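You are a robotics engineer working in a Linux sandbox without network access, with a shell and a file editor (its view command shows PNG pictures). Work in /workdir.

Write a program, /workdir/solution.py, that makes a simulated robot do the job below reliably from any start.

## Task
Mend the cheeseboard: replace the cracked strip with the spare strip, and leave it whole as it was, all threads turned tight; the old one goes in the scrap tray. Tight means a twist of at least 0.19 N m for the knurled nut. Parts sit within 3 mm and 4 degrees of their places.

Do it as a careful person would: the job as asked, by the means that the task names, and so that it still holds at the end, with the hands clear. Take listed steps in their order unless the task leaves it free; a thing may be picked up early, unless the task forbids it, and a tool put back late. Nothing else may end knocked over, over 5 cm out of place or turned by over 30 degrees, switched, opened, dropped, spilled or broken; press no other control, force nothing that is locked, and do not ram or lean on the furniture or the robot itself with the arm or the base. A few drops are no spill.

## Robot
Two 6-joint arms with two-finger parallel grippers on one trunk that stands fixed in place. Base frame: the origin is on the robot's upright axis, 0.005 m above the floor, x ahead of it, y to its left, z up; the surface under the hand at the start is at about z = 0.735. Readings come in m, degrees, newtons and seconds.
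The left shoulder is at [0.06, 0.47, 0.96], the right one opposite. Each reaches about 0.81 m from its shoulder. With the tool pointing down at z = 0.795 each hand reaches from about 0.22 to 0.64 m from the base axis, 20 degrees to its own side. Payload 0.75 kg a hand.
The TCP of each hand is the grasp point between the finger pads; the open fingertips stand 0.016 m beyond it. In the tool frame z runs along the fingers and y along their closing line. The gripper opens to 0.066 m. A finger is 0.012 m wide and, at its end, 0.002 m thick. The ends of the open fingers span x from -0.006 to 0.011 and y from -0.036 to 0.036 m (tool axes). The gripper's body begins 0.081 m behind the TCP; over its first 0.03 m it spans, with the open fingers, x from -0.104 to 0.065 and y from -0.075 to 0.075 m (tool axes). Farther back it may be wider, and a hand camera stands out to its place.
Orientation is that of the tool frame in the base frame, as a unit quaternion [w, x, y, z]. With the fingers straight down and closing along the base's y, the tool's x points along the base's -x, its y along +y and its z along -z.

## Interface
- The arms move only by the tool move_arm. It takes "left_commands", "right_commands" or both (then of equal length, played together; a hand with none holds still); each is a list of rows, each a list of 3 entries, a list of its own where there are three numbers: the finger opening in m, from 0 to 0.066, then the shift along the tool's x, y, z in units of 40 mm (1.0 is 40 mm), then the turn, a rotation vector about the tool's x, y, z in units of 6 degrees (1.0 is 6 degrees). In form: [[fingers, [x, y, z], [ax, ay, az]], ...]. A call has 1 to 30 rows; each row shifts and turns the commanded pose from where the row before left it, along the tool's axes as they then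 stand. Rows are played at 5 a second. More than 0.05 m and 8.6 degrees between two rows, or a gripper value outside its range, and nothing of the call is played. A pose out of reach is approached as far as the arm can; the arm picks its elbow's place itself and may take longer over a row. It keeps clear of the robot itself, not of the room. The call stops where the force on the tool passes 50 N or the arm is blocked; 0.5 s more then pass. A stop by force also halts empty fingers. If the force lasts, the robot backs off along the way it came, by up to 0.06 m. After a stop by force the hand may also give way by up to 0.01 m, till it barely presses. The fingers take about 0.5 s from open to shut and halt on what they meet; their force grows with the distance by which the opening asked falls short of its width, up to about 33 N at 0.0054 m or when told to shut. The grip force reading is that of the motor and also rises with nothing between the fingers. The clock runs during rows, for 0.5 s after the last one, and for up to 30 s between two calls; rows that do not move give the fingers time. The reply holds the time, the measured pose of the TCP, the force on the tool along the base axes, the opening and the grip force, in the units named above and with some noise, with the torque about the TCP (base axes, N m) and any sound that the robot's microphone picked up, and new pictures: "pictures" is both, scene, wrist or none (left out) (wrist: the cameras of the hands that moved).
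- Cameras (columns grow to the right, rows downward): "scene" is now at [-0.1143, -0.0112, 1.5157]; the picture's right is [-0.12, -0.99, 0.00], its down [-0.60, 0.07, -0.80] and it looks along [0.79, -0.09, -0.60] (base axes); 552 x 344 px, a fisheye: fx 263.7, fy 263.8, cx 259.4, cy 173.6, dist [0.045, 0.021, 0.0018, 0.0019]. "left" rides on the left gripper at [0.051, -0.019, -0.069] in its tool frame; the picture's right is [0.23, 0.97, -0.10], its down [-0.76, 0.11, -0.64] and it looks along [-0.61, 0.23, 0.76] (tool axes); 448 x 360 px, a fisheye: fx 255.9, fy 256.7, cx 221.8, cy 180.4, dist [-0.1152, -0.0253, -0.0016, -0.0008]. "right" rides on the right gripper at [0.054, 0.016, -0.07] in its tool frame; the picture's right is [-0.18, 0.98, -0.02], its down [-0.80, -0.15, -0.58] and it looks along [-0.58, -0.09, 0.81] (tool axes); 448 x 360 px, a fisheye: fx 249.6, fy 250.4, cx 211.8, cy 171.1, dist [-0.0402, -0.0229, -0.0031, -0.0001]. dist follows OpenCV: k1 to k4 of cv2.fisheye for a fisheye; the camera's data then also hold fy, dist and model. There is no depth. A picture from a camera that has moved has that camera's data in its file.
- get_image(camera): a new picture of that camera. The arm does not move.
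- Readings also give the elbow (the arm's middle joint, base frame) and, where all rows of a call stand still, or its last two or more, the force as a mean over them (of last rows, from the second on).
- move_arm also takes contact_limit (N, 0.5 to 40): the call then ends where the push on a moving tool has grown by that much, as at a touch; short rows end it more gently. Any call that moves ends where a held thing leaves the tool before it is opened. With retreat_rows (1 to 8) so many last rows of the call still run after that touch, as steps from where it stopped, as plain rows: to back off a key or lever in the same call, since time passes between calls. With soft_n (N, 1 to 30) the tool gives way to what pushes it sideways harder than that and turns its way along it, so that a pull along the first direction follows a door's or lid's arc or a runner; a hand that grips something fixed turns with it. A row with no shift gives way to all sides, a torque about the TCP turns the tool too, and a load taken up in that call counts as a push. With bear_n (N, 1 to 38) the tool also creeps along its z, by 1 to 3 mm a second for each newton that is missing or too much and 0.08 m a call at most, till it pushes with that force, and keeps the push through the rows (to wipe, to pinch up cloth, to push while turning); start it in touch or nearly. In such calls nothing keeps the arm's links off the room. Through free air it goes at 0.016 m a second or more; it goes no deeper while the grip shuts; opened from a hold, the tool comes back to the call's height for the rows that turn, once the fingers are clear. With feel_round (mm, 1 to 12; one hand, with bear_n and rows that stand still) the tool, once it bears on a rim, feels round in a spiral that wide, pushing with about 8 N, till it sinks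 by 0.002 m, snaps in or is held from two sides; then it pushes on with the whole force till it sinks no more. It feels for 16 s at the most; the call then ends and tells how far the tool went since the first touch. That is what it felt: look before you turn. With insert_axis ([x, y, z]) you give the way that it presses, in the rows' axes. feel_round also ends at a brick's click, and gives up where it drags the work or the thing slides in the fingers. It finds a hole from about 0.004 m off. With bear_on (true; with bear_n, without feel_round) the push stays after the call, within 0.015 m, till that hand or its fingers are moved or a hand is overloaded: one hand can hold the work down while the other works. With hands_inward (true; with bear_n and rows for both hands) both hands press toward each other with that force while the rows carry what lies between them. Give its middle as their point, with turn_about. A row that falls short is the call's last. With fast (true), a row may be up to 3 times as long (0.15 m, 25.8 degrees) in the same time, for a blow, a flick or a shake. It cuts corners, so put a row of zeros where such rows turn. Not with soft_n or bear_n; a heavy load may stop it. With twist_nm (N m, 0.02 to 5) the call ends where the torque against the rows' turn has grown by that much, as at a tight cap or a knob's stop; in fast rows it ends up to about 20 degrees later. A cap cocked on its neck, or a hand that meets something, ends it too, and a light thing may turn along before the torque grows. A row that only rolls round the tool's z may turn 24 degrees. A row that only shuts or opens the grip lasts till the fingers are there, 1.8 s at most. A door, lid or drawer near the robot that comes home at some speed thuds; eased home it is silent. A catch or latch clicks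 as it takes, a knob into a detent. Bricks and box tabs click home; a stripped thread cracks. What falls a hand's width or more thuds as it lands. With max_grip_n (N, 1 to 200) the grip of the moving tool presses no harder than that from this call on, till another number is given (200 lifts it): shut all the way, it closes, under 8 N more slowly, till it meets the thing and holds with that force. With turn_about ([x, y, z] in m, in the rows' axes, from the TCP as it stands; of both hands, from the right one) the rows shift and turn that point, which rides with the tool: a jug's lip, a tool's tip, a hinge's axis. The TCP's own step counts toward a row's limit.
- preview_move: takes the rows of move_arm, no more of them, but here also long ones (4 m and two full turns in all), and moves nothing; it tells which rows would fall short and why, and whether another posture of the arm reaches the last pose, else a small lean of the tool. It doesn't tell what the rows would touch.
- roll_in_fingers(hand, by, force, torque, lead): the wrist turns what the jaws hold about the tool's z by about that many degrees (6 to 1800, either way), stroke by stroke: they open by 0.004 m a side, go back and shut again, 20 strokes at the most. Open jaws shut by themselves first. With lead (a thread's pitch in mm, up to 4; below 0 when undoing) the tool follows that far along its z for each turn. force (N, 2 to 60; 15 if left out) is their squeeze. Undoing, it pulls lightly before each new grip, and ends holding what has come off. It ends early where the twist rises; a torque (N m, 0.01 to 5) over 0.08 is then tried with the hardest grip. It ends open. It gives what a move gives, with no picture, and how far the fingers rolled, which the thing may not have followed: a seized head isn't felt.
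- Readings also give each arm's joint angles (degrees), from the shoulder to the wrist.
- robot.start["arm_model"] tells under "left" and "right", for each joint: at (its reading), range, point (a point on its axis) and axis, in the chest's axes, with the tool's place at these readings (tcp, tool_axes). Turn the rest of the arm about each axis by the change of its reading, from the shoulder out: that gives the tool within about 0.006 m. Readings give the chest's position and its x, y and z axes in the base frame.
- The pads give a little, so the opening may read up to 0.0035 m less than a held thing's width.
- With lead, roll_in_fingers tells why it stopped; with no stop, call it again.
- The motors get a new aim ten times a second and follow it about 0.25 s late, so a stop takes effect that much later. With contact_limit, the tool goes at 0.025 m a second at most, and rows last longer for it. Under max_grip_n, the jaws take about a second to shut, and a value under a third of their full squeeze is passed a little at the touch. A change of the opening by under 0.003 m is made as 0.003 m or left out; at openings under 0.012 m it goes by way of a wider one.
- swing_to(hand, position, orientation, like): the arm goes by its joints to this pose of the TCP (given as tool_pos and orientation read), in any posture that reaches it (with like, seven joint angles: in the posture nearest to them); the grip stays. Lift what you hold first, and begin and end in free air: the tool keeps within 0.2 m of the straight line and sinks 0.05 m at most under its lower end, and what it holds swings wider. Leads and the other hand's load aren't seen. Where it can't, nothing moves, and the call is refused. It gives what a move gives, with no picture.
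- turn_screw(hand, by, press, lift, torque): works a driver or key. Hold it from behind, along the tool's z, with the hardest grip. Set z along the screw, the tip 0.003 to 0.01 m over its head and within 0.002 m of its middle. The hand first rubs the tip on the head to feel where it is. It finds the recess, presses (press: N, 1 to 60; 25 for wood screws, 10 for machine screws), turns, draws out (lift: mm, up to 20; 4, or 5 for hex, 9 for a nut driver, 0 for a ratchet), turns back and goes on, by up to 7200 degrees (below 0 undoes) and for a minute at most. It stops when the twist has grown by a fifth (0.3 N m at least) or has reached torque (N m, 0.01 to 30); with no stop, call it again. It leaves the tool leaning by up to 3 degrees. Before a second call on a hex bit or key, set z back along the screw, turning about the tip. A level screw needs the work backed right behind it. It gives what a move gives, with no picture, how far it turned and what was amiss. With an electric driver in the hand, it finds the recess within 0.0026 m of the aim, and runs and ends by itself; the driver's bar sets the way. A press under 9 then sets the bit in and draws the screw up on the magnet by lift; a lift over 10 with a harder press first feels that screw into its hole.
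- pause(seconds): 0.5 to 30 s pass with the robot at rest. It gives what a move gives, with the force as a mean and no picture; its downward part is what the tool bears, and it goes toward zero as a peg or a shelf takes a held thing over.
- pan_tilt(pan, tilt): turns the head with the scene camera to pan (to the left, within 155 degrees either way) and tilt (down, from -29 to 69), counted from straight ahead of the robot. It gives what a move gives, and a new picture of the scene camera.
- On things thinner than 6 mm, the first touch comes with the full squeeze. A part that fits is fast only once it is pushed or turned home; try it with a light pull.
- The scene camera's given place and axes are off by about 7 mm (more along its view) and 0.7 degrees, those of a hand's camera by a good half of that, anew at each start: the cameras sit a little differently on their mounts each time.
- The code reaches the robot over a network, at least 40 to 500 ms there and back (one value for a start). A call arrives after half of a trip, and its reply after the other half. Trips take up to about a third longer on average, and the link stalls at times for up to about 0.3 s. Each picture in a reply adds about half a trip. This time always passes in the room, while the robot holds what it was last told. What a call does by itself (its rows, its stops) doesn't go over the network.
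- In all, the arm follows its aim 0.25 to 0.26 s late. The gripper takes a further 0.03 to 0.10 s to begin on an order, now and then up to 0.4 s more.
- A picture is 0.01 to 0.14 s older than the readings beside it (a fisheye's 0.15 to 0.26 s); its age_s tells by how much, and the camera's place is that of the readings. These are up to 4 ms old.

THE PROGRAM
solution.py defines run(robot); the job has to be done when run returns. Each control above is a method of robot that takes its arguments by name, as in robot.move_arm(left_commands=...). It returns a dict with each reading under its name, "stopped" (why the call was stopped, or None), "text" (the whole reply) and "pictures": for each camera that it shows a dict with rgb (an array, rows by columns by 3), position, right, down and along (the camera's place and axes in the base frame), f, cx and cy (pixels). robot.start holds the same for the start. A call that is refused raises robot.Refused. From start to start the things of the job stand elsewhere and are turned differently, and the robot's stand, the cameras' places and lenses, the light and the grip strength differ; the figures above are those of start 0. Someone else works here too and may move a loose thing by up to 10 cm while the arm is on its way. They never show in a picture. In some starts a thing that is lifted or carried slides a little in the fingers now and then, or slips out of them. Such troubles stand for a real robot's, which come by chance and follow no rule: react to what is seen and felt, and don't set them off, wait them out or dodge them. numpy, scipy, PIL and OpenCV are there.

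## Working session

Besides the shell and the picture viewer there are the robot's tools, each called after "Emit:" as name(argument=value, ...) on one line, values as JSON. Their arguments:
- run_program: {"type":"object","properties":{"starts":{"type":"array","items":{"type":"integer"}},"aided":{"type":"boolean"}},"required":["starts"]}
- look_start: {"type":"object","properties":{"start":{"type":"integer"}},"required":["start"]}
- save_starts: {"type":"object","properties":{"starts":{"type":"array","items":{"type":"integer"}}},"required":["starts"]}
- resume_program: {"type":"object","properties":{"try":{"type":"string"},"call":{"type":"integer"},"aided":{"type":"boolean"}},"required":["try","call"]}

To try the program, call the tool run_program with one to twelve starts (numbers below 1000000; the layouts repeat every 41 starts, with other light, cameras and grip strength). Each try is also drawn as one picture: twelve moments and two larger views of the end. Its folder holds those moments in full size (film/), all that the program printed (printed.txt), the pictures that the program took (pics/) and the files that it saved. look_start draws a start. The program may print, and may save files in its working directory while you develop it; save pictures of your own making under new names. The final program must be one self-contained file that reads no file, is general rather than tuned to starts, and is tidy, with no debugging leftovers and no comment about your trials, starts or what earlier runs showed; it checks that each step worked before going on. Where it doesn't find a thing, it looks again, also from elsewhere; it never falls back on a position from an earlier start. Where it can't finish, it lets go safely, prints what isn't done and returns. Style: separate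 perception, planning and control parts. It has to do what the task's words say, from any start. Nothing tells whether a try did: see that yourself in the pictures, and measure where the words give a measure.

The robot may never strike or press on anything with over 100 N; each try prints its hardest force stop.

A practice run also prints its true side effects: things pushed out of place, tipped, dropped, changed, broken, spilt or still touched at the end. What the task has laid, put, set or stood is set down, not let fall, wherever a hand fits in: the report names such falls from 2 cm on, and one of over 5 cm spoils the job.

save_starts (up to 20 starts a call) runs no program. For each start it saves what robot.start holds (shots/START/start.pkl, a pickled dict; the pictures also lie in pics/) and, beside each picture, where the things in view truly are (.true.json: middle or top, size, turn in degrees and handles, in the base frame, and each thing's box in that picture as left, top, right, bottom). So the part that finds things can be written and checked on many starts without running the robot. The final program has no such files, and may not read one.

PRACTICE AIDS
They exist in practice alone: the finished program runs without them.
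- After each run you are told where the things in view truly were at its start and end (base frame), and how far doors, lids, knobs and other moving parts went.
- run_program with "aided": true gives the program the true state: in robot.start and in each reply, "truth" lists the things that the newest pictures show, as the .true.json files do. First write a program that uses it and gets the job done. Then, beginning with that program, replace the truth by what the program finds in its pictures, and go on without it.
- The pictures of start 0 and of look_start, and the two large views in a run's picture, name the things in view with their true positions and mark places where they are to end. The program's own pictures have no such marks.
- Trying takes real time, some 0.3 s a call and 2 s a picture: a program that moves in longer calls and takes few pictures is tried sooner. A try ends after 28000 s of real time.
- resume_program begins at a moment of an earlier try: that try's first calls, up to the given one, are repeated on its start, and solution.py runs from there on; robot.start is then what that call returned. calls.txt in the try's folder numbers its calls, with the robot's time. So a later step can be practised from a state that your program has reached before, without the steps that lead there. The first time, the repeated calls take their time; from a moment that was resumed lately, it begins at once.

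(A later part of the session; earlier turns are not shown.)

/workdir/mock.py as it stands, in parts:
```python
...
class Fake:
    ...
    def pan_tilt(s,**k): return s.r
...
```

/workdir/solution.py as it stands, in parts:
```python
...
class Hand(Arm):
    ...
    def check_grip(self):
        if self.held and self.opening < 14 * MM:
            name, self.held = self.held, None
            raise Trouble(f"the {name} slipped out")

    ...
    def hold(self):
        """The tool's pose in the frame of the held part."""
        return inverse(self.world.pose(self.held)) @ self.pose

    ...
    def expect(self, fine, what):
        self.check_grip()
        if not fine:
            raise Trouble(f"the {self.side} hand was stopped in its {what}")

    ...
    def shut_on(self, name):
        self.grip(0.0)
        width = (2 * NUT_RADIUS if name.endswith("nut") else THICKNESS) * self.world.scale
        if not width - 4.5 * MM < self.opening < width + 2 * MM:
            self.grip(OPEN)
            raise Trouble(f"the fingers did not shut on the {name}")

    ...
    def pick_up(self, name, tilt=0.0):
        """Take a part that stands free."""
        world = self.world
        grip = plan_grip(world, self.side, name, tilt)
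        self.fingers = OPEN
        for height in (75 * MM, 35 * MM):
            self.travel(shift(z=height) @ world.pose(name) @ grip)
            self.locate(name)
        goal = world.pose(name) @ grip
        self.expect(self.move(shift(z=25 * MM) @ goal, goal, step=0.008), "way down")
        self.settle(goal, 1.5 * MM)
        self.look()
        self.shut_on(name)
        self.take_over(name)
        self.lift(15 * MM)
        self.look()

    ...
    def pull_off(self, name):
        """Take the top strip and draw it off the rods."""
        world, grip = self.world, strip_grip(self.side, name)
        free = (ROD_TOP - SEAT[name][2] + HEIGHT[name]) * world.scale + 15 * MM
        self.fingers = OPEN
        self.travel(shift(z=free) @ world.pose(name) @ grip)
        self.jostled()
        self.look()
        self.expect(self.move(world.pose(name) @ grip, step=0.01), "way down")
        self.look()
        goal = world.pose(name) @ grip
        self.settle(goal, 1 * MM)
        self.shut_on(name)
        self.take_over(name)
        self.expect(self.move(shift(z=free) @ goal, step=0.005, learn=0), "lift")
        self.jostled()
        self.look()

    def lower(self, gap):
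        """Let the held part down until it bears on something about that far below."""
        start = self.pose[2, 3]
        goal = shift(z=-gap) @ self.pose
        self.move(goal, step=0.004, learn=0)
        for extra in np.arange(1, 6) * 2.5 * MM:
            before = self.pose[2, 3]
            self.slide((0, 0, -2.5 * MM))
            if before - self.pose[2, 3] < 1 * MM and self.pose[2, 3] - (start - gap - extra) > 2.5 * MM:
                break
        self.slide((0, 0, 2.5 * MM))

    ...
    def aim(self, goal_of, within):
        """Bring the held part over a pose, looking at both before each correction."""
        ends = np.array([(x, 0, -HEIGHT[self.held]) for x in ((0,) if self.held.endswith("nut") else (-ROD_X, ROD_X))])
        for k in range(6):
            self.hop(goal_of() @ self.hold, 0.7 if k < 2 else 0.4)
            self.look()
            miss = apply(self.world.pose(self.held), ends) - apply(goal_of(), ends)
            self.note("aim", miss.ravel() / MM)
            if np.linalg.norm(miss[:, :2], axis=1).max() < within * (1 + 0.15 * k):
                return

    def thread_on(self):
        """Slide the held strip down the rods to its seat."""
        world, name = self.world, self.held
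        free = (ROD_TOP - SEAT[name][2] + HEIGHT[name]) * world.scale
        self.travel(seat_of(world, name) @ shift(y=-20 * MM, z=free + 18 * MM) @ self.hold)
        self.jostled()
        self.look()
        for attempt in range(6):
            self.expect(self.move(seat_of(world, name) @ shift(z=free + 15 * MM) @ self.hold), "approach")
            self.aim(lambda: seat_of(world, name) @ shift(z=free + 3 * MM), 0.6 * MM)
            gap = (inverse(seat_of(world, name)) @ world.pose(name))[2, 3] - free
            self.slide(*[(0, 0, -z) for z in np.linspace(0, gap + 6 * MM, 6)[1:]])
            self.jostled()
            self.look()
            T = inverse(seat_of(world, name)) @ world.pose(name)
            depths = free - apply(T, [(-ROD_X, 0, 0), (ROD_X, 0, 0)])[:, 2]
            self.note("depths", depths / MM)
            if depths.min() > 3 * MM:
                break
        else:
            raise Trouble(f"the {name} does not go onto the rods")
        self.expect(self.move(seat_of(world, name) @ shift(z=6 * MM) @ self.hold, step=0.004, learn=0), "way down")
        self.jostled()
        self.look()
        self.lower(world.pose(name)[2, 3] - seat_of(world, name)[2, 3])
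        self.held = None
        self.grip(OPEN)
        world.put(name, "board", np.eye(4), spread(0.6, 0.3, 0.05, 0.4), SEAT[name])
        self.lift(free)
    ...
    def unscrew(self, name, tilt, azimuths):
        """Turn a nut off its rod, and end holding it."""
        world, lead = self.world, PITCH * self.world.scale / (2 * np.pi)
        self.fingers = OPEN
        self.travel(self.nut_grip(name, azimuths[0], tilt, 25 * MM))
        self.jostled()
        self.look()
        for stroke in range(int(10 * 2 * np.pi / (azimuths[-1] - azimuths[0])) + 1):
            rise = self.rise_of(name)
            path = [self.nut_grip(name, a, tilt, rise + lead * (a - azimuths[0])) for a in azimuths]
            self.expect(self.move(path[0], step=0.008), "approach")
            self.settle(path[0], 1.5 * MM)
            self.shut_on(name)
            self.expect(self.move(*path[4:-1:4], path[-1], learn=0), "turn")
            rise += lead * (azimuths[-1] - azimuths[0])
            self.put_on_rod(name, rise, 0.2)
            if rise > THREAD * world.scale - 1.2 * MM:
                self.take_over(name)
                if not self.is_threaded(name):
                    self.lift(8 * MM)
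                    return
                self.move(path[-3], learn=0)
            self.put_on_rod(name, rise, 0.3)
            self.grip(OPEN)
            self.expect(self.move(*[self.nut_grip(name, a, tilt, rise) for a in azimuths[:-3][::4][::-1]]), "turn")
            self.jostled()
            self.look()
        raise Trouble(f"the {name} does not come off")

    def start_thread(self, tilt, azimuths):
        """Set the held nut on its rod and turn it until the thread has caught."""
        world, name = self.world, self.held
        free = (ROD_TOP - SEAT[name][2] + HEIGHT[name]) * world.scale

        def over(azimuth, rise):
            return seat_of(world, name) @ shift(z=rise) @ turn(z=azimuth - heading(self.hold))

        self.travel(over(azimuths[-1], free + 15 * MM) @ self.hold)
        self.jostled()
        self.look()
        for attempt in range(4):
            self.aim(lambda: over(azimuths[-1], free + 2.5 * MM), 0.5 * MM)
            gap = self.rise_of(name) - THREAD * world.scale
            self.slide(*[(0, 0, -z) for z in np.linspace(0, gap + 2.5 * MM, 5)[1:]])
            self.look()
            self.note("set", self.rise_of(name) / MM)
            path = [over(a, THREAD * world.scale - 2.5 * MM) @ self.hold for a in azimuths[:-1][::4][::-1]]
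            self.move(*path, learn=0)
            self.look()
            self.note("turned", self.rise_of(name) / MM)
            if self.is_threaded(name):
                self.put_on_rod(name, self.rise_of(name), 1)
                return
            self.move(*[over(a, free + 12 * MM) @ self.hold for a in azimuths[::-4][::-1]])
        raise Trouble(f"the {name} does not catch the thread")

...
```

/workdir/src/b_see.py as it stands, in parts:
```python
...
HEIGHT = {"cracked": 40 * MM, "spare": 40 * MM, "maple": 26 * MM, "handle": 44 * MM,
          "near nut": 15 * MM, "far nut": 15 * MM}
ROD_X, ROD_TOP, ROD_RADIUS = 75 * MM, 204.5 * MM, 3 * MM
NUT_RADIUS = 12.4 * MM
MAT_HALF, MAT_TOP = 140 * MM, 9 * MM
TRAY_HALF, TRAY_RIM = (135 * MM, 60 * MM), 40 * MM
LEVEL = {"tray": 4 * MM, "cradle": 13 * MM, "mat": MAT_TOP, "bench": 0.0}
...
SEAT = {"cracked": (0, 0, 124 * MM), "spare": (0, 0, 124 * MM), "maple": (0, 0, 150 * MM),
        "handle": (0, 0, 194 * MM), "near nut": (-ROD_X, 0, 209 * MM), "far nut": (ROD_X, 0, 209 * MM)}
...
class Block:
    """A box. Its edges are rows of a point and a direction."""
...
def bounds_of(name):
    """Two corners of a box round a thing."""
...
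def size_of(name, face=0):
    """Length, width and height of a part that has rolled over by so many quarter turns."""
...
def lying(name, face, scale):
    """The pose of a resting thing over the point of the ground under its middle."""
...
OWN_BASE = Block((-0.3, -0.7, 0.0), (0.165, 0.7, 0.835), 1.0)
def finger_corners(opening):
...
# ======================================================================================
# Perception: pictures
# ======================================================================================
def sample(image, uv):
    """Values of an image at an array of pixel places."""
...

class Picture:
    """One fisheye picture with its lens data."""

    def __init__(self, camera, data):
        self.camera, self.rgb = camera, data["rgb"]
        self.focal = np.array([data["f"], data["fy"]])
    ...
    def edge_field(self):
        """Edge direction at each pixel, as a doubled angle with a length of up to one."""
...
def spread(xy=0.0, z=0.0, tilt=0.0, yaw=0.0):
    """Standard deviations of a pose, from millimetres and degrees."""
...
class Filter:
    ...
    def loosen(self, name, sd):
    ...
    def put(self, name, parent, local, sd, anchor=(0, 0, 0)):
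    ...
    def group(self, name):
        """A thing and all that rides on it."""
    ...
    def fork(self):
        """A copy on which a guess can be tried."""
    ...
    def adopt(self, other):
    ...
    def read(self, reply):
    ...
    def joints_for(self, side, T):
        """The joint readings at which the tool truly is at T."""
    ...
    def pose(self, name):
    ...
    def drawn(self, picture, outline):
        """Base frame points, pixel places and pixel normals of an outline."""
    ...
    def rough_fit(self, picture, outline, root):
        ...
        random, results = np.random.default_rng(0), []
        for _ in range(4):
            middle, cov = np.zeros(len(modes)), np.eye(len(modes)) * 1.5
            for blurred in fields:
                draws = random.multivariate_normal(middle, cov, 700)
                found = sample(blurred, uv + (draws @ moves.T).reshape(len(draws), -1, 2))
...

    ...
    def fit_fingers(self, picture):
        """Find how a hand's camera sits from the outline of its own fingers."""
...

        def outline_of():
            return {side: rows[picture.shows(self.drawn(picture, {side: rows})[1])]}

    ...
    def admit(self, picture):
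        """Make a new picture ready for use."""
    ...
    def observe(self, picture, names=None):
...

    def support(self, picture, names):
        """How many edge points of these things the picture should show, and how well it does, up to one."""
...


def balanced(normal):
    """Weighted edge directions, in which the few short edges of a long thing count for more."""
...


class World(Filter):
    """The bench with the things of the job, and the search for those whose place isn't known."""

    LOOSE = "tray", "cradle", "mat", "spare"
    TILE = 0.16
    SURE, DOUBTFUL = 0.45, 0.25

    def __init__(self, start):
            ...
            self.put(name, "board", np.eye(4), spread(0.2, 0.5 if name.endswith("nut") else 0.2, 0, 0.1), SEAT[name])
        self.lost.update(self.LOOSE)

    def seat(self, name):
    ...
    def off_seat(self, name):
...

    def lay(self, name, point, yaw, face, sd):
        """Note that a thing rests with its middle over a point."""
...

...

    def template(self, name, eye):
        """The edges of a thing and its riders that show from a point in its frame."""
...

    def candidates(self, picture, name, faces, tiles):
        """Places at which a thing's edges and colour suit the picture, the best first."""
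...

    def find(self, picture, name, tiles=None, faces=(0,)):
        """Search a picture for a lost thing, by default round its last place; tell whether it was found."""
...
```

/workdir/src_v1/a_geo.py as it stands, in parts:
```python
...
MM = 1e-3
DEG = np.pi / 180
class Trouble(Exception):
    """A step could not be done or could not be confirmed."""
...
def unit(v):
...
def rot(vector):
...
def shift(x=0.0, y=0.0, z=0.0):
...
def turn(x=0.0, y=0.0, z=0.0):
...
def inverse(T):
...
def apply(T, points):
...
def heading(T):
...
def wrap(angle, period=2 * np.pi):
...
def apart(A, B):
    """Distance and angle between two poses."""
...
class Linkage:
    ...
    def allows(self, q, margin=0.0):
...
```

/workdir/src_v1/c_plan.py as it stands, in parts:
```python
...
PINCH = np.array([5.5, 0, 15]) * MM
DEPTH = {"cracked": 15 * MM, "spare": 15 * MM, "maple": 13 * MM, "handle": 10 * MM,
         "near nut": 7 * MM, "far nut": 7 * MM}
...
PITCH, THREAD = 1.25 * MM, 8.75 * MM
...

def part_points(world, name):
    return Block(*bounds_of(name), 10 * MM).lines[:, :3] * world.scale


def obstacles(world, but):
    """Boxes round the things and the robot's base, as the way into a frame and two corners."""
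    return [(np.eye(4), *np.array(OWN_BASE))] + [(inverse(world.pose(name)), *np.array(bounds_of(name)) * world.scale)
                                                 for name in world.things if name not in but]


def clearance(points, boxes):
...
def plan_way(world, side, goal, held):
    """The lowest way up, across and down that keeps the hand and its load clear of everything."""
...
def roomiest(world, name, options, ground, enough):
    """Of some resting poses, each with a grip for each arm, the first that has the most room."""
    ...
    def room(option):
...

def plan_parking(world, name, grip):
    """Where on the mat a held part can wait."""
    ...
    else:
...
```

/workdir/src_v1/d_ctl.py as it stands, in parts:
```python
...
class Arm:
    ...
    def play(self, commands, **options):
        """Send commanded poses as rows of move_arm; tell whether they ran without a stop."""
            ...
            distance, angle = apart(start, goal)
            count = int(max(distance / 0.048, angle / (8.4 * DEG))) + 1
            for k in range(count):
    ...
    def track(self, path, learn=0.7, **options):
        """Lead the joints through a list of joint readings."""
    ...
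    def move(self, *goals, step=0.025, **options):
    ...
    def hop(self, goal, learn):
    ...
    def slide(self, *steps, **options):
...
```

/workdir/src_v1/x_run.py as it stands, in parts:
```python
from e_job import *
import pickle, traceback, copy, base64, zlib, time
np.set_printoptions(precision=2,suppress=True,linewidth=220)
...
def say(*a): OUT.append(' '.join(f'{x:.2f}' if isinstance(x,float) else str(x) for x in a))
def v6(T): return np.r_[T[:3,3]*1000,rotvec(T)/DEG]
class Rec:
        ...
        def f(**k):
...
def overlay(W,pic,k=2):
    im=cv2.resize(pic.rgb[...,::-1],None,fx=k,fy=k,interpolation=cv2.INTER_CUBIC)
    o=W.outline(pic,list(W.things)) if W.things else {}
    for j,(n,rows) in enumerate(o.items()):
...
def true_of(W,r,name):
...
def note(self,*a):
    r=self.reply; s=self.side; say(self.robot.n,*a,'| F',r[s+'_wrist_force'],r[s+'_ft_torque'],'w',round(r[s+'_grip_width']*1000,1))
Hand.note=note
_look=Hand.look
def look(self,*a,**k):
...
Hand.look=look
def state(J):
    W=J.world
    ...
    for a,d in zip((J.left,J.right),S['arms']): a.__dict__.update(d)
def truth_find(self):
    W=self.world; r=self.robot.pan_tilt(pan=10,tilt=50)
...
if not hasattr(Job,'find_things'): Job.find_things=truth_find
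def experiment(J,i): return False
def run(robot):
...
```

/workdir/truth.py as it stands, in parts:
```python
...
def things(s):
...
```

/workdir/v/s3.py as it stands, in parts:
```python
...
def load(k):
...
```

```bash
cd /workdir && python3 - <<'E'
s=open('src/b_see.py').read()
s=s.replace('''        for _ in range(4):
            middle, cov = np.zeros(len(modes)), np.eye(len(modes)) * 1.5
            for blurred in fields:
''','''        for wide in (False, True, True, True):
            middle, cov = np.zeros(len(modes)), np.diag(np.minimum(1.5, np.inf if wide else (2 / sizes) ** 2 ) + 0 * sizes)
            for blurred in fields if wide else fields[-4:]:
'''.replace('np.minimum(1.5, np.inf if wide else (2 / sizes) ** 2 ) + 0 * sizes','np.where(wide, 1.5, np.minimum(1.5, (2 / sizes) ** 2))'))
a=s.index('    def support(self'); b=s.index('def balanced')
s=s[:a]+'''    def support(self, picture, name, least=25):
        """How well a picture bears out the edges of a thing and its riders, up to one; nan if too few are in view."""
        outline = self.outline(picture, self.group(name))
        if sum(map(len, outline.values())) < least:
            return np.nan
        _, uv, normal = self.drawn(picture, outline)
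        found = sample(picture.edge_field(), uv[:, None] + np.array([-0.7, 0, 0.7])[:, None] * normal[:, None])
        return (found.mean(1) * balanced(normal)).sum()


'''+s[b:]
a=s.index('def balanced'); b=s.index('class World(')
bal=s[a:b]; s=s[:a]+s[b:]; s=s.replace('class Picture:\n',bal+'class Picture:\n')
s=s.replace("SURE, DOUBTFUL = 0.45, 0.25","SURE, FAIR, POOR = 0.55, 0.35, 0.27")
a=s.index('    def lay(self'); b=s.index('    def template')
s=s[:a]+'''    def is_fitted(self, name):
        return self.things[name].parent == "board"

    def overlap(self, name):
        """How far a part has to rise from its seat to leave the rods."""
        return (ROD_TOP - SEAT[name][2] + HEIGHT[name]) * self.scale

    def lay(self, name, point, yaw, face, sd):
        """Note that a thing rests with its middle over a point. Its x axis is taken to point rightward."""
        level = LEVEL[self.ground(point)] if name in HEIGHT else 0.0
        if np.sin(yaw) > 0:
            yaw, face = yaw + np.pi, -face
        self.put(name, "bench", shift(*point[:2]) @ turn(z=yaw) @ lying(name, face, self.scale),
                 sd[[0, 2, 1, 3, 5, 4]] if face % 2 else sd, (0, 0, level))

    def put_on_rods(self, name, rise=0.0):
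        sd = spread(0.1, 0.5) if name.endswith("nut") else spread(0.6, 0.3, 0.05, 0.4)
        self.put(name, "board", shift(z=np.clip(rise, 0, THREAD * self.scale)), sd, SEAT[name])

    def lose(self, name, last=None):
        """Note that all that is known of a thing is roughly where it was."""
        last = last or self
        self.lay(name, last.middle(name), heading(last.pose(name)), 0, spread(15, 0, 0, 4))
        self.lost.add(name)

'''+s[b:]
a=s.index('    def find(self')
s=s[:a]+'''    def guesses(self, picture, name, tiles):
        """Copies of the estimate with a thing in one likely place each, and a head start for staying put."""
        trial = self.fork()
        trial.lost.discard(name)
        yield trial, 0.1
        if name in SEAT and np.linalg.norm(self.off_seat(name)[:2]) < 10 * MM and "cradle" not in self.lost:
            trial = self.fork()
            trial.put_on_rods(name, THREAD * name.endswith("nut"))
            yield trial, 0.0
        faces = (0, 1) if name in self.fallen else (self.face(name),)
        for point, yaw, face in self.candidates(picture, name, faces, tiles)[:4]:
            trial = self.fork()
            trial.lay(name, point, yaw, face, spread(10, 1, 0.5, 2) if name in HEIGHT else spread(12, 0, 0, 2))
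            yield trial, 0.0

    def find(self, picture, name, tiles=None):
        """Search a picture for a thing, by default round its last place; tell whether it was found."""
        if tiles is None:
            tiles = self.middle(name)[:2] + np.array(list(itertools.product((-0.5, 0.5), repeat=2))) * self.TILE
        best, winner = 0.0, None
        for trial, start in self.guesses(picture, name, tiles):
            trial.observe(picture, trial.group(name))
            support = trial.support(picture, name)
            if support > self.FAIR and support + start > best:
                best, winner = support + start, trial
        if winner:
            self.adopt(winner)
        return winner is not None

    def spot(self, picture):
        """Search a picture of the whole bench for the lost things; tell which ones now have a rough place."""
        trial = self.fork()
        trial.admit(picture)
        trial.observe(picture)
        tiles = list(itertools.product(np.arange(0.27, 0.65, self.TILE), np.arange(-0.42, 0.6, self.TILE)))
        spotted = [name for name in self.things if name in self.lost and trial.find(picture, name, tiles)]
        for name in spotted:
            self.lose(name, trial)
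        return spotted

    def drift(self):
        """Allow for the small shifts that any loose thing may have made since the last picture."""
        self.loosen("board", np.array([0.4 * MM, 0.4 * MM, 0, 0.08 * DEG, 0, 0.2 * DEG]))
        for name, thing in self.things.items():
            if thing.parent == "bench":
                self.loosen(name, spread(0.3, 0, 0, 0.07))
            elif thing.parent in self.links:
                self.loosen(name, self.SLIDE)

    def likeliest(self, picture, held):
        """The estimate after a picture, with a larger slide of the held part if that explains it better."""
        plain, slid = self.fork(), self.fork()
        plain.observe(picture)
        if held is None:
            return plain
        slid.loosen(held, 5 * self.SLIDE)
        slid.observe(picture, [held])
        slid.observe(picture)
        return slid if slid.support(picture, held) > plain.support(picture, held) + 0.05 else plain

    def take_in(self, picture, held, target):
        """Take in a hand's picture, and search it for near things that aren't where they were.

        Tell whether all of them were in their places; the target must be found.
        """
        self.admit(picture)
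        self.drift()
        hand = self.pose(picture.camera)[:2, 3]
        places = {name: self.pose(name) for name in self.known if self.things[name].parent == "bench"
                  and (name == target or np.linalg.norm(self.middle(name)[:2] - hand) < 0.2)}
        trial, lost = self.likeliest(picture, held), set(self.lost)
        doubtful = [name for name in places if name != target and trial.support(picture, name, 45) < self.POOR]
        if target in lost or target and not trial.support(picture, target) > self.SURE:
            doubtful.insert(0, target)
        if doubtful:
            self.lost.update(doubtful)
            self.adopt(self.likeliest(picture, held))
            missing = [name for name in doubtful if not self.find(picture, name)]
            self.lost &= lost
            if target in missing:
                self.lose(target)
                raise Trouble(f"the {target} is not where it was")
        else:
            self.adopt(trial)
        return all(np.less(apart(T, self.pose(name)), (12 * MM, 5 * DEG)).all() for name, T in places.items())
'''
s=s.replace('''    TILE = 0.16
''','''    TILE = 0.16
    SLIDE = np.array([1 * MM, 0.05 * MM, 1 * MM, 0.3 * DEG, 1 * DEG, 0.2 * DEG])
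''')
s=s.replace('''        self.lost.update(self.LOOSE)
''','''        self.lost, self.fallen = set(self.LOOSE), set()
''')
s=s.replace("NUT_RADIUS = 12.4 * MM","NUT_RADIUS, PITCH, THREAD = 12.4 * MM, 1.04 * MM, 6.5 * MM")
s=s.replace('''        def outline_of():
            return {side:''','''        def outline_of():
            return {side:''')
open('src/b_see.py','w').write(s)

s=open('src/d_ctl.py').read()
s=s.replace("int(max(distance / 0.048, angle / (8.4 * DEG))) + 1",'int(max(distance / 0.048, angle / (8.4 * DEG)) / (3 if options.get("fast") else 1)) + 1')
open('src/d_ctl.py','w').write(s)

s=open('src/c_plan.py').read()
a=s.index('DEPTH = '); b=s.index('def part_points')
s=s[:a]+'''DEPTH = {"cracked": 13 * MM, "spare": 13 * MM, "maple": 13 * MM, "handle": 10 * MM,
         "near nut": 7.5 * MM, "far nut": 7.5 * MM}
OPEN, WIDE_OPEN = 40 * MM, 64 * MM
DETOURS = np.array([0, 8, 20, 45, 90, 150]) * MM
SIGN = {"left": 1, "right": -1}


def grip_pose(azimuth, tilt, depth):
    """The tool's pose in the frame of a part. A positive tilt has the camera on top."""
    return shift(z=-depth) @ turn(z=azimuth) @ turn(y=-tilt) @ turn(x=np.pi) @ shift(*-PINCH)


def rest_pose(side):
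    """Where a hand waits, out of the other one's way and of the head's view."""
    return shift(0.28, 0.3 * SIGN[side], 1.1) @ grip_pose(-45 * DEG * SIGN[side], 0, 0)


def reaches(world, side, tool, rise):
    """Whether the arm has this pose, and the one above it, well within its range."""
    return all(world.links[side].allows(world.joints_for(side, shift(z=z) @ tool), 3 * DEG) for z in (0, rise))


def fitting_grip(world, name):
    """The most upright grip with which the left hand can take a strip along the rods."""
    for lean in range(0, 30, 2):
        grip = shift(x=min(4 + 1.25 * lean, 19) * MM) @ grip_pose(0, (12 + lean) * DEG, DEPTH[name])
        if reaches(world, "left", world.seat(name) @ grip, world.overlap(name) + 20 * MM):
            return grip
    raise Trouble(f"the seat of the {name} is out of reach")


class Strokes:
    """How the left hand turns a nut: its tilt, and the azimuths between which it can sweep."""

    def __init__(self, world, name):
        self.world, self.name, plans = world, name, []
        for tilt in np.arange(0, -49, -8) * DEG:
            first, before = None, None
            for azimuth in np.arange(-360, 361, 6) * DEG:
                tool = world.seat(name) @ grip_pose(azimuth, tilt, DEPTH[name])
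                q = world.joints_for("left", tool)
                if not reaches(world, "left", tool, 25 * MM):
                    first = None
                elif first is None or np.abs(q - before).max() > 30 * DEG:
                    first = azimuth
                elif azimuth - first > 50 * DEG:
                    plans.append((min(azimuth - first, 240 * DEG) * (1 + 0.6 * tilt), azimuth - first, tilt, first))
                before = q
        if not plans:
            raise Trouble(f"the {name} is out of reach")
        _, self.span, self.tilt, self.first = max(plans)
        self.middle, self.last = self.first + self.span / 2, self.first + self.span

    def tool(self, azimuth, rise):
        return self.world.seat(self.name) @ shift(z=rise) @ grip_pose(azimuth, self.tilt, DEPTH[self.name])

    def azimuth_of(self, tool):
        return self.middle + wrap(heading(inverse(self.world.seat(self.name)) @ tool) - self.middle)


def hand_points(opening=OPEN):
    """Points on the open fingers, the camera and the gripper's body."""
    share = np.linspace(0, 1, 7)[:, None, None]
    fingers = [(c[2] * share + c[3:6] * (1 - share)).reshape(-1, 3) for c in finger_corners(opening)]
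    boxes = (((-45, -75, -111), (65, 75, -81)), ((35, -32, -81), (67, 32, -55)), ((-104, -25, -135), (-60, 25, -92)))
    return np.vstack(fingers + [Block(np.array(a) * MM, np.array(b) * MM, 15 * MM).lines[:, :3] for a, b in boxes])


'''+s[b:]
s=s.replace('''    return [(np.eye(4), *np.array(OWN_BASE))] + [(inverse(world.pose(name)), *np.array(bounds_of(name)) * world.scale)
                                                 for name in world.things if name not in but]
''','''    boxes = [(inverse(world.pose(name)), *bounds_of(name) * world.scale) for name in world.things if name not in but]
    return boxes + [(np.eye(4), OWN_BASE.low, OWN_BASE.high)]
''')
a=s.index('def plan_parking')
s=s[:a]+'''def plan_parking(world, name, grip, face):
    """Where on the mat a held part can wait."""
    mat, scale = world.pose("mat"), world.scale
    if name.endswith("nut"):
        places = [(x, y, yaw) for x in (-115, 115, -80, 80) for y in range(25, -116, -14) for yaw in range(0, 360, 30)]
    else:
        places = [(x, y, yaw) for yaw in (0, 180) for y in (*range(40, -121, -5), *range(50, 121, 10))
                  for x in (0, 25, -25, 45, -45)]
    rests = [mat @ shift(x * MM * scale, y * MM * scale, MAT_TOP * scale) @ turn(z=yaw * DEG) @ lying(name, face, scale)
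             for x, y, yaw in places]
    return roomiest(world, name, [(rest, {"left": grip}) for rest in rests], "mat", 16 * MM)[0]


def plan_relay(world, name, grip, face):
    """Where on the bench the left hand can leave a strip for the right hand."""
    grips = {"left": grip, "right": free_grips(world, "right", name, face)[0]}
    rests = [world.pose("cradle") @ shift(x * MM, y * MM) @ turn(z=yaw * DEG) @ lying(name, face, world.scale)
             for yaw in (0, -10, 10) for x in range(-50, 300, 20) for y in range(-90, -156 + 2 * abs(yaw), -5)]
    rests = sorted((rest for rest in rests if abs(rest[1, 3]) < 0.15), key=lambda rest: abs(rest[1, 3]) // 0.04)
    return roomiest(world, name, [(rest, grips) for rest in rests], None, 20 * MM)[0]


def plan_scrap(world, side, name, grip, face):
    """How a held strip goes into the tray."""
    floor = world.pose("tray") @ shift(z=LEVEL["tray"] * world.scale)
    rests = [floor @ shift(x * MM, y * MM) @ turn(z=yaw) @ lying(name, face, world.scale)
             for y in (0, 12, -12) for x in (0, 8, -8) for yaw in (0, np.pi)]
    rests.sort(key=lambda rest: apart(rest, world.pose(name))[1].round(2))
    return roomiest(world, name, [(rest, {side: grip}) for rest in rests], "tray", 10 * MM)[0]


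def free_grips(world, side, name, face):
    """Grips from above on a part that rests on some face, the best first."""
    top = inverse(lying(name, face, world.scale)) @ shift(z=size_of(name, face)[2] * world.scale)
    if name.endswith("nut"):
        return [top @ grip_pose(azimuth * DEG, tilt * DEG, NUT_RADIUS if face % 2 else DEPTH[name])
                for tilt in (0, 20, -20, 40) for azimuth in range(0, 360, 180 if face % 2 else 15)]
    azimuths = (0, np.pi)[::SIGN[side]]
    return [top @ turn(z=azimuth) @ shift(x=along * MM) @ grip_pose(0, tilt * DEG, DEPTH[name])
            for along in (-12, 20, -45, 45) for azimuth in azimuths for tilt in (25, 10, 40, -10, -30)]


def plan_grip(world, side, name, grips):
    """Of some grips on a part that stands free, the first that has room."""
    rest = world.pose(name)
    if name.endswith("nut"):
        grips = sorted(grips, key=lambda grip: np.abs(world.joints_for(side, rest @ grip)[[3, 5]]).sum())
    ground = world.ground(world.middle(name))
    return roomiest(world, name, [(rest, {side: grip}) for grip in grips], ground, 16 * MM)[1][side]


def plan_views(world, side, point):
    """Poses from which a hand's camera looks down on a point, each from another side."""
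    boxes, hand, home = obstacles(world, world.group(side)), hand_points(WIDE_OPEN), rest_pose(side)[:2, 3]
    for azimuth, height in ((-90, 0.29), (-40, 0.2), (-125, 0.29), (10, 0.29)):
        for share in np.arange(0, 1, 0.1):
            place = shift(*point[:2] + share * (home - point[:2]), world["bench"][0] + height)
            tool = place @ grip_pose(SIGN[side] * azimuth * DEG, 22 * DEG, 0)
            if reaches(world, side, tool, 0) and clearance(apply(tool, hand), boxes) > 40 * MM:
                yield tool
                break
'''
open('src/c_plan.py','w').write(s)
E
cat > src/e_job.py <<'E'
from d_ctl import *


class Hand(Arm):
    """An arm that looks, picks parts up and sets them down."""

    held, calibrated = None, False

    @property
    def hold(self):
        """The tool's pose in the frame of the held part."""
        return inverse(self.world.pose(self.held)) @ self.pose

    def look(self, target=None):
        """Bring the estimate up to date with a picture; tell whether the things near by were in their places."""
        self.play([self.command], pictures="wrist")
        self.check_grip()
        picture = Picture(self.side, self.reply["pictures"][self.side])
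        if not self.calibrated:
            self.world.fit_fingers(picture)
            self.calibrated = True
        return self.world.take_in(picture, self.held, target)

    def check_grip(self):
        if self.held and self.opening < 14 * MM:
            name, self.held = self.held, None
            self.world.lose(name)
            self.world.fallen.add(name)
            raise Trouble(f"the {name} slipped out")

    def expect(self, fine, what):
        self.check_grip()
        if not fine:
            raise Trouble(f"the {self.side} hand was stopped in its {what}")

    def travel(self, goal):
        self.expect(self.move(*plan_way(self.world, self.side, goal, self.held)), "travel")

    def rest(self):
        if apart(self.pose, rest_pose(self.side))[0] > 0.04:
            self.travel(rest_pose(self.side))

    def lift(self, height):
        self.expect(self.move(shift(z=height) @ self.pose, step=0.008, learn=0), "lift")

    def approach(self, goal_of, target):
        """Go to a pose that depends on where things are, until a picture from there bears it out."""
        for _ in range(4):
            self.travel(goal_of())
            if self.look(target):
                return
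        raise Trouble(f"things keep moving under the {self.side} hand")

    def settle(self, goal, within):
        """Come down onto a pose, again and again until the hand is true enough."""
        for _ in range(4):
            miss = (self.pose - goal)[:3, 3]
            if np.linalg.norm(miss[:2]) < within and abs(miss[2]) < 1.5 * MM:
                return
            self.hop(goal, 0.7)

    def shut_on(self, name):
        opening, width = self.fingers, size_of(name, self.world.face(name))[1] * self.world.scale
        self.grip(0.0)
        if not width - 4.5 * MM < self.opening < width + 2 * MM:
            self.grip(opening)
            raise Trouble(f"the fingers did not shut on the {name}")

    def take_over(self, name):
        """Note that a part now rides between the fingers, which have centred and straightened it."""
        middle = shift(z=-HEIGHT[name] * self.world.scale / 2)
        local = inverse(self.pose) @ self.world.pose(name) @ middle
        local[1, 3] = 0
        if not name.endswith("nut"):
            local[:3, :3] = rot(np.cross(local[:3, 0], unit(local[:3, 0] * (1, 0, 1)))) @ local[:3, :3]
        self.world.put(name, self.side, local @ inverse(middle), spread(0.3, 0.3, 0.7, 0.5))
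        self.held = name

    def pick_up(self, name, grips):
        """Take a part that stands free by one of these grips."""
        world, chosen = self.world, []

        def above(height):
            chosen.append(plan_grip(world, self.side, name, chosen[-1:] + grips))
            return shift(z=height) @ world.pose(name) @ chosen[-1]

        self.fingers = WIDE_OPEN if size_of(name, world.face(name))[1] > 25 * MM else OPEN
        self.approach(lambda: above(75 * MM), name)
        self.approach(lambda: above(35 * MM), name)
        goal = world.pose(name) @ chosen[-1]
        self.expect(self.move(shift(z=25 * MM) @ goal, goal, step=0.008), "way down")
        self.settle(goal, 1.5 * MM)
        self.expect(self.look(), "grasp")
        self.shut_on(name)
        self.take_over(name)
        self.lift(15 * MM)
        self.look()

    def lower(self, gap):
        """Let the held part down until it bears on something about that far below."""
        start = self.pose[2, 3]
        self.expect(self.move(shift(z=-gap) @ self.pose, step=0.004, learn=0), "way down")
        for extra in np.arange(1, 7) * 2.5 * MM:
            before = self.pose[2, 3]
            self.expect(self.slide((0, 0, -2.5 * MM)), "way down")
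            if before - self.pose[2, 3] < 1 * MM and self.pose[2, 3] - (start - gap - extra) > 2.5 * MM:
                break
        self.slide((0, 0, 2.5 * MM))

    def release(self):
        name, self.held = self.held, None
        self.grip(WIDE_OPEN if self.opening > 30 * MM else OPEN)
        return name

    def set_down(self, rest_of, ground):
        """Set the held part down in the resting pose that a plan gives."""
        world, rests = self.world, []

        def above():
            rests.append(rest_of())
            return shift(z=60 * MM) @ rests[-1] @ self.hold

        self.approach(above, ground)
        rest = rest_of() if ground == "tray" else rests[-1]
        self.expect(self.move(*(shift(z=z * MM) @ rest @ self.hold for z in (50, 10)), step=0.008), "way down")
        self.lower(world.pose(self.held)[2, 3] - rest[2, 3])
        name = self.release()
        world.lay(name, world.middle(name), heading(world.pose(name)), world.face(name), spread(1, 0.5, 0.2, 0.7))
        self.lift(55 * MM)
        self.look()


class Fitter(Hand):
    """The hand that takes the board apart and puts it together."""

    def outward(self, distance):
        """A level shift away from the shoulder.

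        Friction on the rods bends the soft arm outward in a push and inward in a pull,
        so a strip that is led on the other side of its bores cannot wedge itself.
        """
        return shift(*unit((self.pose[:3, 3] - self.links.shoulder)[:2]) * distance)

    def pull_off(self, name):
        """Take the top strip and draw it off the rods."""
        world, free = self.world, self.world.overlap(name) + 15 * MM
        self.fingers = OPEN
        self.approach(lambda: shift(z=free) @ world.pose(name) @ fitting_grip(world, name), "cradle")
        grip = fitting_grip(world, name)
        self.expect(self.move(*(shift(z=z) @ world.pose(name) @ grip for z in (free - 10 * MM, 0)), step=0.01), "way down")
        self.expect(self.look(), "grasp")
        goal = world.pose(name) @ grip
        self.settle(goal, 1 * MM)
        self.shut_on(name)
        self.take_over(name)
        self.expect(self.move(shift(z=free) @ self.outward(0.5 * MM) @ goal, step=0.005, learn=0), "lift")
        self.look()

    def aim(self, goal_of, within):
        """Bring the held part over a pose, looking at both before each correction."""
        bores = [(x, 0, -HEIGHT[self.held]) for x in ((0,) if self.held.endswith("nut") else (-ROD_X, ROD_X))]
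        for k in range(6):
            self.hop(goal_of() @ self.hold, 0.7 if k < 2 else 0.4)
            self.expect(self.look(), "aim")
            miss = apply(self.world.pose(self.held), bores) - apply(goal_of(), bores)
            self.note("aim", miss.ravel() / MM)
            if np.linalg.norm(miss[:, :2], axis=1).max() < within * (1 + 0.15 * k):
                return

    def enter_rods(self):
        """Get both bores of the held strip over the ends of the rods."""
        world, name = self.world, self.held
        free = world.overlap(name)
        self.approach(lambda: world.seat(name) @ shift(y=-20 * MM, z=free + 18 * MM) @ self.hold, "cradle")
        for x, y in np.array([(0, 0), (0, 0), (1.2, 0), (-1.2, 0), (0, 1.2), (0, -1.2)]) * MM:
            self.expect(self.move(world.seat(name) @ shift(z=free + 15 * MM) @ self.hold), "approach")
            self.aim(lambda: world.seat(name) @ shift(x, y, free + 3 * MM), 0.6 * MM)
            gap = world.off_seat(name)[2] - free
            self.slide(*[(0, 0, -z) for z in np.linspace(0, gap + 6 * MM, 6)[1:]])
            self.look()
            tops = apply(inverse(world.seat(name)) @ world.pose(name), [(-ROD_X, 0, 0), (ROD_X, 0, 0)])
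            self.note("depths", (free - tops[:, 2]) / MM)
            if tops[:, 2].max() < free - 3 * MM:
                return
        raise Trouble(f"the {name} does not go onto the rods")

    def slide_home(self):
        """Lead the held strip down the rods and leave it in its seat."""
        world, name = self.world, self.held
        for inward in np.array([0.6, 1.5, 2.5, 0, 3.5, -1]) * MM:
            goal = self.outward(-inward) @ world.seat(name) @ self.hold
            heights = max(world.off_seat(name)[2] - 12 * MM, 6 * MM), 5 * MM
            self.move(*(shift(z=z) @ goal for z in heights), step=0.004, learn=0, contact_limit=10)
            self.look()
            self.note("down", world.off_seat(name) / MM)
            if world.off_seat(name)[2] < 10 * MM:
                break
            self.lift(4 * MM)
        else:
            raise Trouble(f"the {name} jams on the rods")
        self.lower(world.off_seat(name)[2])
        world.put_on_rods(self.release())
        self.lift(world.overlap(name))
        self.look()

    def rise_of(self, name):
        return self.world.off_seat(name)[2]

    def sweep(self, strokes, azimuth, **options):
        """Swing the hand round a nut to an azimuth, following the thread if the fingers are shut."""
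        world, start, rise = self.world, strokes.azimuth_of(self.pose), self.rise_of(strokes.name)
        lead = 0 if self.fingers else PITCH * world.scale / (2 * np.pi)
        fast = strokes.tilt > -10 * DEG and not options and abs(azimuth - start) > 60 * DEG
        azimuths = np.linspace(start, azimuth, 2 + int(abs(azimuth - start) / ((15 if fast else 7.5) * DEG)))
        azimuths = np.r_[azimuths[1:-1], azimuth + np.array([0.5, 0.15, 0]) * (azimuths[-2] - azimuth)]
        path = [world.joints_for(self.side, strokes.tool(a, rise + lead * (a - start))) for a in azimuths]
        done = self.track(path, 0 if lead else 0.7, **({"fast": True} if fast else options))
        if lead:
            world.put_on_rods(strokes.name, rise + lead * (strokes.azimuth_of(self.pose) - start))
        return done

    def come_to_nut(self, strokes, azimuth):
        self.fingers = OPEN
        self.approach(lambda: strokes.tool(azimuth, 28 * MM), "cradle")
        goal = strokes.tool(azimuth, self.rise_of(strokes.name))
        self.expect(self.move(shift(z=18 * MM) @ goal, goal, step=0.008), "way down")

    def grip_nut(self, strokes, azimuth):
        """Take a new grip on a nut that is between the fingers."""
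        self.grip(OPEN)
        self.expect(self.sweep(strokes, azimuth), "swing")
        self.expect(self.look(), "grasp")
        self.settle(strokes.tool(azimuth, self.rise_of(strokes.name)), 1.5 * MM)
        self.shut_on(strokes.name)

    def comes_off(self, name):
        """Pull lightly on a held nut, and see whether it leaves the rod or the board comes along."""
        start, rise = self.pose, self.rise_of(name)
        for pull in (8 * MM, 14 * MM):
            self.move(shift(z=pull) @ start, step=0.003, learn=0)
            self.play([self.command], pictures="wrist")
            self.check_grip()
            seen = self.world.rise_under_pull(Picture(self.side, self.reply["pictures"][self.side]), name)
            self.note("pull", pull / MM, "rise", rise / MM, "seen", seen / MM, "hand", (self.pose[2, 3] - start[2, 3]) / MM)
            if seen > max(self.world.overlap(name) + 1.5 * MM, rise + 4 * MM):
                return True
            if seen < rise + 2 * MM and self.pose[2, 3] - start[2, 3] > 2 * MM:
                break
        self.move(start, step=0.003, learn=0)
        return False

    def unscrew(self, strokes):
        """Turn a nut off its rod, and end holding it."""
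        world, name = self.world, strokes.name
        self.come_to_nut(strokes, strokes.first)
        turns = (THREAD - self.rise_of(name) / world.scale) / PITCH
        for _ in range(int(11 * 2 * np.pi / strokes.span)):
            self.grip_nut(strokes, strokes.first)
            self.expect(self.sweep(strokes, strokes.last), "turn")
            turns -= strokes.span / (2 * np.pi)
            if turns < 0:
                self.take_over(name)
                if self.comes_off(name):
                    self.lift(8 * MM)
                    return
                turns = 0.7
                self.leave_on_rod()
        raise Trouble(f"the {name} does not come off")

    def leave_on_rod(self):
        self.world.put_on_rods(self.held, self.rise_of(self.held))
        self.held = None

    def start_thread(self, strokes):
        """Set the held nut on its rod and turn it until the thread has caught."""
        world, name = self.world, self.held
        free, pressed = world.overlap(name), 3.5 * MM

        def over(azimuth, rise):
            return world.seat(name) @ shift(z=rise) @ turn(z=azimuth - heading(self.hold))

        def swing(azimuths, rise, learn):
            self.expect(self.move(*(over(azimuth, rise) @ self.hold for azimuth in azimuths), learn=learn), "turn")

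        azimuths = np.linspace(strokes.first, strokes.last, 2 + int(strokes.span / (23 * DEG)))
        self.approach(lambda: over(strokes.last, free + 15 * MM) @ self.hold, "cradle")
        for _ in range(4):
            self.aim(lambda: over(strokes.last, free + 2.5 * MM), 0.5 * MM)
            self.slide(*[(0, 0, -z) for z in np.linspace(0, self.rise_of(name) - pressed, 6)[1:]])
            swing(azimuths[-2::-1], pressed, 0)
            self.look()
            self.note("turned", self.rise_of(name) / MM)
            if not self.comes_off(name):
                self.leave_on_rod()
                return
            swing(azimuths, free + 12 * MM, 0.7)
        raise Trouble(f"the {name} does not catch the thread")

    def twist(self, name):
        """The torque against tightening, about the axis of a nut."""
        lever = self.pose[:3, 3] - self.world.pose(name)[:3, 3]
        return self.reply[self.side + "_ft_torque"][2] + np.cross(lever, self.reply[self.side + "_wrist_force"])[2]

    def draw_tight(self, strokes):
        """Turn a seated nut on in small steps; give the highest twist beyond the arm's own friction."""
        start = strokes.middle + 20 * DEG
        self.grip_nut(strokes, start)
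        self.grip(OPEN)
        for azimuth in (start + 12 * DEG, start):
            self.sweep(strokes, azimuth)
        idle, twists = self.twist(strokes.name), []
        self.shut_on(strokes.name)
        while len(twists) < 4 or len(twists) < 8 and max(twists) < 2 * TIGHT:
            self.expect(self.sweep(strokes, start - 6 * DEG * (len(twists) + 1)), "turn")
            twists.append(self.twist(strokes.name) - idle)
        self.note("tight", idle, np.array(twists))
        return max(twists)

    def screw_down(self, strokes):
        """Run a nut that is between the fingers down its rod and tighten it."""
        name, tries = strokes.name, 0
        for _ in range(int(10 * 2 * np.pi / strokes.span)):
            self.grip_nut(strokes, strokes.last)
            if self.sweep(strokes, strokes.first, twist_nm=0.14):
                continue
            twist, tries = self.draw_tight(strokes), tries + 1
            self.grip(OPEN)
            self.look()
            self.note("seated", self.rise_of(name) / MM)
            if twist > 1.25 * TIGHT and self.rise_of(name) < 2.5 * MM:
                self.lift(25 * MM)
                return twist
            if tries == 5:
                break
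        raise Trouble(f"the {name} does not get tight")

    def back_off(self):
        """After trouble, leave a nut on its rod and rise clear of the work."""
        name = self.held
        if name and name.endswith("nut") and np.linalg.norm(self.world.off_seat(name)) < self.world.overlap(name) - 2 * MM:
            self.leave_on_rod()
        if not self.held:
            self.grip(max(self.fingers, OPEN))
        near = np.linalg.norm((self.pose - self.world.pose("board"))[:2, 3]) < 0.15
        clear = self.world["bench"][0] + (ROD_TOP * self.world.scale + HEIGHT.get(self.held, 0) + 0.02 if near else 0.1)
        if self.pose[2, 3] < clear:
            self.lift(clear - self.pose[2, 3])


# ======================================================================================
# The job
# ======================================================================================

class Job:
    """The steps of the repair. Each one goes on from whatever state it finds, so it can be repeated."""

    HEAD_VIEWS = (10, 50), (28, 58), (-12, 44)

    def __init__(self, robot):
        self.robot, self.world = robot, World(robot.start)
        self.left, self.right = (Fitter(robot, self.world, side) for side in ("left", "right"))
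        self.unplaced = set(self.world.lost)

    def use(self, hand):
        """Get the other hand out of the way."""
        (self.right if hand is self.left else self.left).rest()
        return hand

    def seek(self, name):
        """Look for a lost thing with a hand's camera, from several sides of where it should be."""
        point = self.world.middle(name)
        hand = self.use(self.right if point[1] < -0.08 else self.left)
        if not hand.held:
            hand.fingers = WIDE_OPEN
        for view in plan_views(self.world, hand.side, point):
            hand.travel(view)
            try:
                hand.look(name)
                return
            except Trouble:
                continue

    def find_lost(self):
        world = self.world
        for view in (None, *self.HEAD_VIEWS):
            names = world.lost - self.unplaced
            if view and world.lost:
                self.use(self.left).rest()
                reply = self.robot.pan_tilt(pan=view[0], tilt=view[1])
                names = world.spot(Picture("scene", reply["pictures"]["scene"]))
                self.unplaced -= set(names)
            if "cradle" not in self.unplaced:
                for name in [name for name in world.things if name in names]:
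                    self.seek(name)
        if world.lost:
            raise Trouble("cannot find the " + ", ".join(sorted(world.lost)))

    def survey(self, name):
        """See the board from two sides, which also shows how the arm and its camera truly sit."""
        world, left = self.world, self.use(self.left)
        for offset, azimuth in (((0, 0, 70 * MM), 0), ((0, -30 * MM, 45 * MM), 30 * DEG)):
            left.approach(lambda: world.seat(name) @ shift(*offset) @ grip_pose(azimuth, 25 * DEG, 0), "cradle")

    def park(self):
        world, left = self.world, self.left
        left.set_down(lambda: plan_parking(world, left.held, left.hold, world.face(left.held)), None)

    def take_off(self, name):
        left = self.use(self.left)
        if self.world.is_fitted(name) and name.endswith("nut"):
            left.unscrew(Strokes(self.world, name))
        elif self.world.is_fitted(name):
            left.pull_off(name)
        elif not left.held:
            left.pick_up(name, free_grips(self.world, "left", name, self.world.face(name)))

    def set_aside(self, name):
        self.take_off(name)
        self.park()

    def in_tray(self, name):
        world = self.world
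        corners = apply(inverse(world.pose("tray")) @ world.pose(name), part_points(world, name))
        return world.things[name].parent == "bench" and np.all(np.abs(corners[:, :2]) < np.array(TRAY_HALF) * world.scale)

    def scrap(self, name):
        """Bring a strip to the tray; where the left hand cannot reach that, by way of the bench and the right hand."""
        world, left, right = self.world, self.left, self.right

        def into_tray(hand):
            return plan_scrap(world, hand.side, name, hand.hold, world.face(name))

        def right_grip():
            return plan_grip(world, "right", name, free_grips(world, "right", name, world.face(name)))

        if world.is_fitted(name) or not (right.held or self.in_tray(name) or possible(right_grip)):
            self.take_off(name)
        if left.held and possible(lambda: into_tray(left)):
            left.set_down(lambda: into_tray(left), "tray")
        elif left.held:
            left.set_down(lambda: plan_relay(world, name, left.hold, world.face(name)), None)
        if not right.held and not self.in_tray(name):
            self.use(right).pick_up(name, free_grips(world, "right", name, world.face(name)))
        if right.held:
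            right.set_down(lambda: into_tray(right), "tray")
        if not self.in_tray(name):
            raise Trouble(f"the {name} is not in the tray")

    def fetch(self, name):
        """Take a part with the grip that fitting it needs, if need be after moving it to where there is room."""
        world, left = self.world, self.left
        if name.endswith("nut"):
            tilt = Strokes(world, name).tilt
            grips = [grip_pose(azimuth * DEG, tilt, DEPTH[name]) for azimuth in range(0, 360, 15)]
        else:
            grips = [fitting_grip(world, name)]
        if not left.held and not possible(lambda: plan_grip(world, "left", name, grips)):
            self.take_off(name)
        if left.held:
            self.park()
        if world.face(name):
            raise Trouble(f"the {name} lies on its side")
        left.pick_up(name, grips)

    def fit_strip(self, name):
        left = self.use(self.left)
        if not self.world.is_fitted(name):
            self.fetch(name)
            left.enter_rods()
            left.slide_home()

    def fit_nut(self, name):
        left, strokes = self.use(self.left), Strokes(self.world, name)
        if self.world.is_fitted(name):
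            left.come_to_nut(strokes, strokes.last)
        else:
            self.fetch(name)
            left.start_thread(strokes)
        print(f"The {name} is tight, at {left.screw_down(strokes):.2f} N m.")

    def steps(self):
        nuts = "near nut", "far nut"
        return ([(self.survey, "handle")]
                + [(self.set_aside, name) for name in (*nuts, "handle", "maple")]
                + [(self.scrap, "cracked")]
                + [(self.fit_strip, name) for name in ("spare", "maple", "handle")]
                + [(self.fit_nut, name) for name in nuts])

    def attempt(self, step, name):
        for tries_left in range(5, -1, -1):
            try:
                if tries_left < 5:
                    self.left.back_off()
                    self.right.back_off()
                self.find_lost()
                return step(name)
            except Trouble as trouble:
                if not tries_left:
                    raise
                print(f"Trying again, as {trouble}.")

    def finish(self):
        self.use(self.left).rest()


def possible(plan):
    try:
        plan()
    except Trouble:
        return False
    return True
E
python3 - <<'E'
s=open('/workdir/src/b_see.py').read()
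s=s.replace('''    def take_in(self''','''    def rise_under_pull(self, picture, name):
        """How far a held nut is above its seat, in a picture in which the board may hang from it."""
        trial = self.fork()
        trial.loosen("board", spread(0.7, 4, 1.3, 0.3))
        trial.admit(picture)
        trial.observe(picture)
        return trial.off_seat(name)[2]

    def take_in(self''')
s=s.replace("NUT_RADIUS, PITCH, THREAD = 12.4 * MM, 1.04 * MM, 6.5 * MM","NUT_RADIUS, PITCH, THREAD = 12.4 * MM, 1.04 * MM, 6.5 * MM\nTIGHT = 0.19")
open('/workdir/src/b_see.py','w').write(s)
s=open('/workdir/src/x_run.py').read()
a=s.index('_look=Hand.look'); b=s.index('def state(J)')
s=s[:a]+'''_take=World.take_in; CUR=[None]
def take_in(W,p,held,target):
    R=CUR[0]; r=R.log[-1][2]; n=R.n; t0=time.process_time()
    try: return _take(W,p,held,target)
    finally:
        dt=time.process_time()-t0
        sup=[(k,W.support(p,k)) for k in W.known if W.things[k].parent not in('board','cradle')]
        say(n,'t',round(r['clock']),f'look{p.camera[0]} {dt:.1f}s',target or '',' '.join(f'{k[:6]}:{v:.2f}' for k,v in sup if v==v),'| hold %s'%v6(inverse(W.pose(held))@W.pose(p.camera)@shift(*PINCH)@turn(x=np.pi)) if held else '')
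        ex=[]
        for k in W.things:
            t=true_of(W,r,k)
            if t and k in HEIGHT:
                d=(W.middle(k)-t['centre'])/MM
                if np.abs(d).max()>9 or t['tilt']>1 or k==held: ex.append(f"{k} d{d.round()} tilt{t['tilt']} yaw{t['yaw']}")
        if ex: say('      truth',*ex)
        cv2.imwrite(f'o{n:03d}.jpg',overlay(W,p))
World.take_in=take_in
_find=World.find
def find(W,p,name,tiles=None):
    a=W.middle(name); ok=_find(W,p,name,tiles)
    say('   find',p.camera,name,ok,'moved',(W.middle(name)-a)/MM,'yaw %.0f face %d'%(heading(W.pose(name))/DEG,W.face(name)),'support %.2f'%W.support(p,name) if ok else '','scale %.3f'%W.scale); return ok
World.find=find
import builtins
def print(*a):
    say('PRINT',*a); builtins.print(*a)
    if str(a[0]).startswith('Trying'): say(' '.join(f'{x.name}:{x.lineno}' for x in traceback.extract_tb(sys.exc_info()[2])))
'''+s[b:]
s=s.replace('import pickle,','import sys, pickle,').replace("W.outline(pic,list(W.things)) if W.things","W.outline(pic,W.known) if W.known")
a=s.index('def truth_find'); b=s.index('def experiment')
s=s[:a]+s[b:]
s=s.replace("            f(*a)\n","            J.attempt(f,*a)\n        else: J.finish()\n")
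open('/workdir/src/x_run.py','w').write(s)
E
./mk.sh a_geo.py b_see.py c_plan.py d_ctl.py e_job.py x_run.py; python3 - <<'E'
import pickle,numpy as np,sys
sys.path.insert(0,'src')
from c_plan import *
st=pickle.load(open('shots/1/start.pkl','rb')); W=World(st)
for s in('left','right'): print(W.q[s]/DEG, W.joints_for(s,rest_pose(s))/DEG, heading(W.pose(s))/DEG)
for az in range(-180,180,45): print(az,(W.joints_for('left',shift(.28,.3,1.1)@grip_pose(az*DEG,0,0))/DEG).round())
E
```

```text
[-5.01170606e+01  1.84242361e+01  6.97184660e+01 -5.72230740e-02
  9.25029914e+01 -5.00046459e+01] [-3.75848232e+01 -3.98536044e+00  8.44282866e+01 -7.05596040e-15
  9.95570738e+01 -1.72584823e+02] 179.88724193873173
[6.19466550e+01 3.87516150e+01 3.97154319e+01 2.69811662e-02
 1.02456422e+02 6.18376709e+01] [ 3.76178902e+01 -3.99059510e+00  8.44499348e+01 -7.05614917e-15
  9.95406603e+01  1.72617890e+02] -179.8886207090651
-180 [-37.  -3.  83.   0.  99. -37.]
-135 [-37.  -3.  84.   0. 100. -82.]
-90 [ -37.   -4.   84.   -0.  100. -127.]
-45 [ -38.   -4.   84.   -0.  100. -173.]
0 [-38.  -4.  84.  -0. 100. 142.]
45 [-38.  -3.  84.  -0. 100.  97.]
90 [-38.  -3.  83.   0.  99.  52.]
135 [-38.  -3.  83.   0.  99.   7.]
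```

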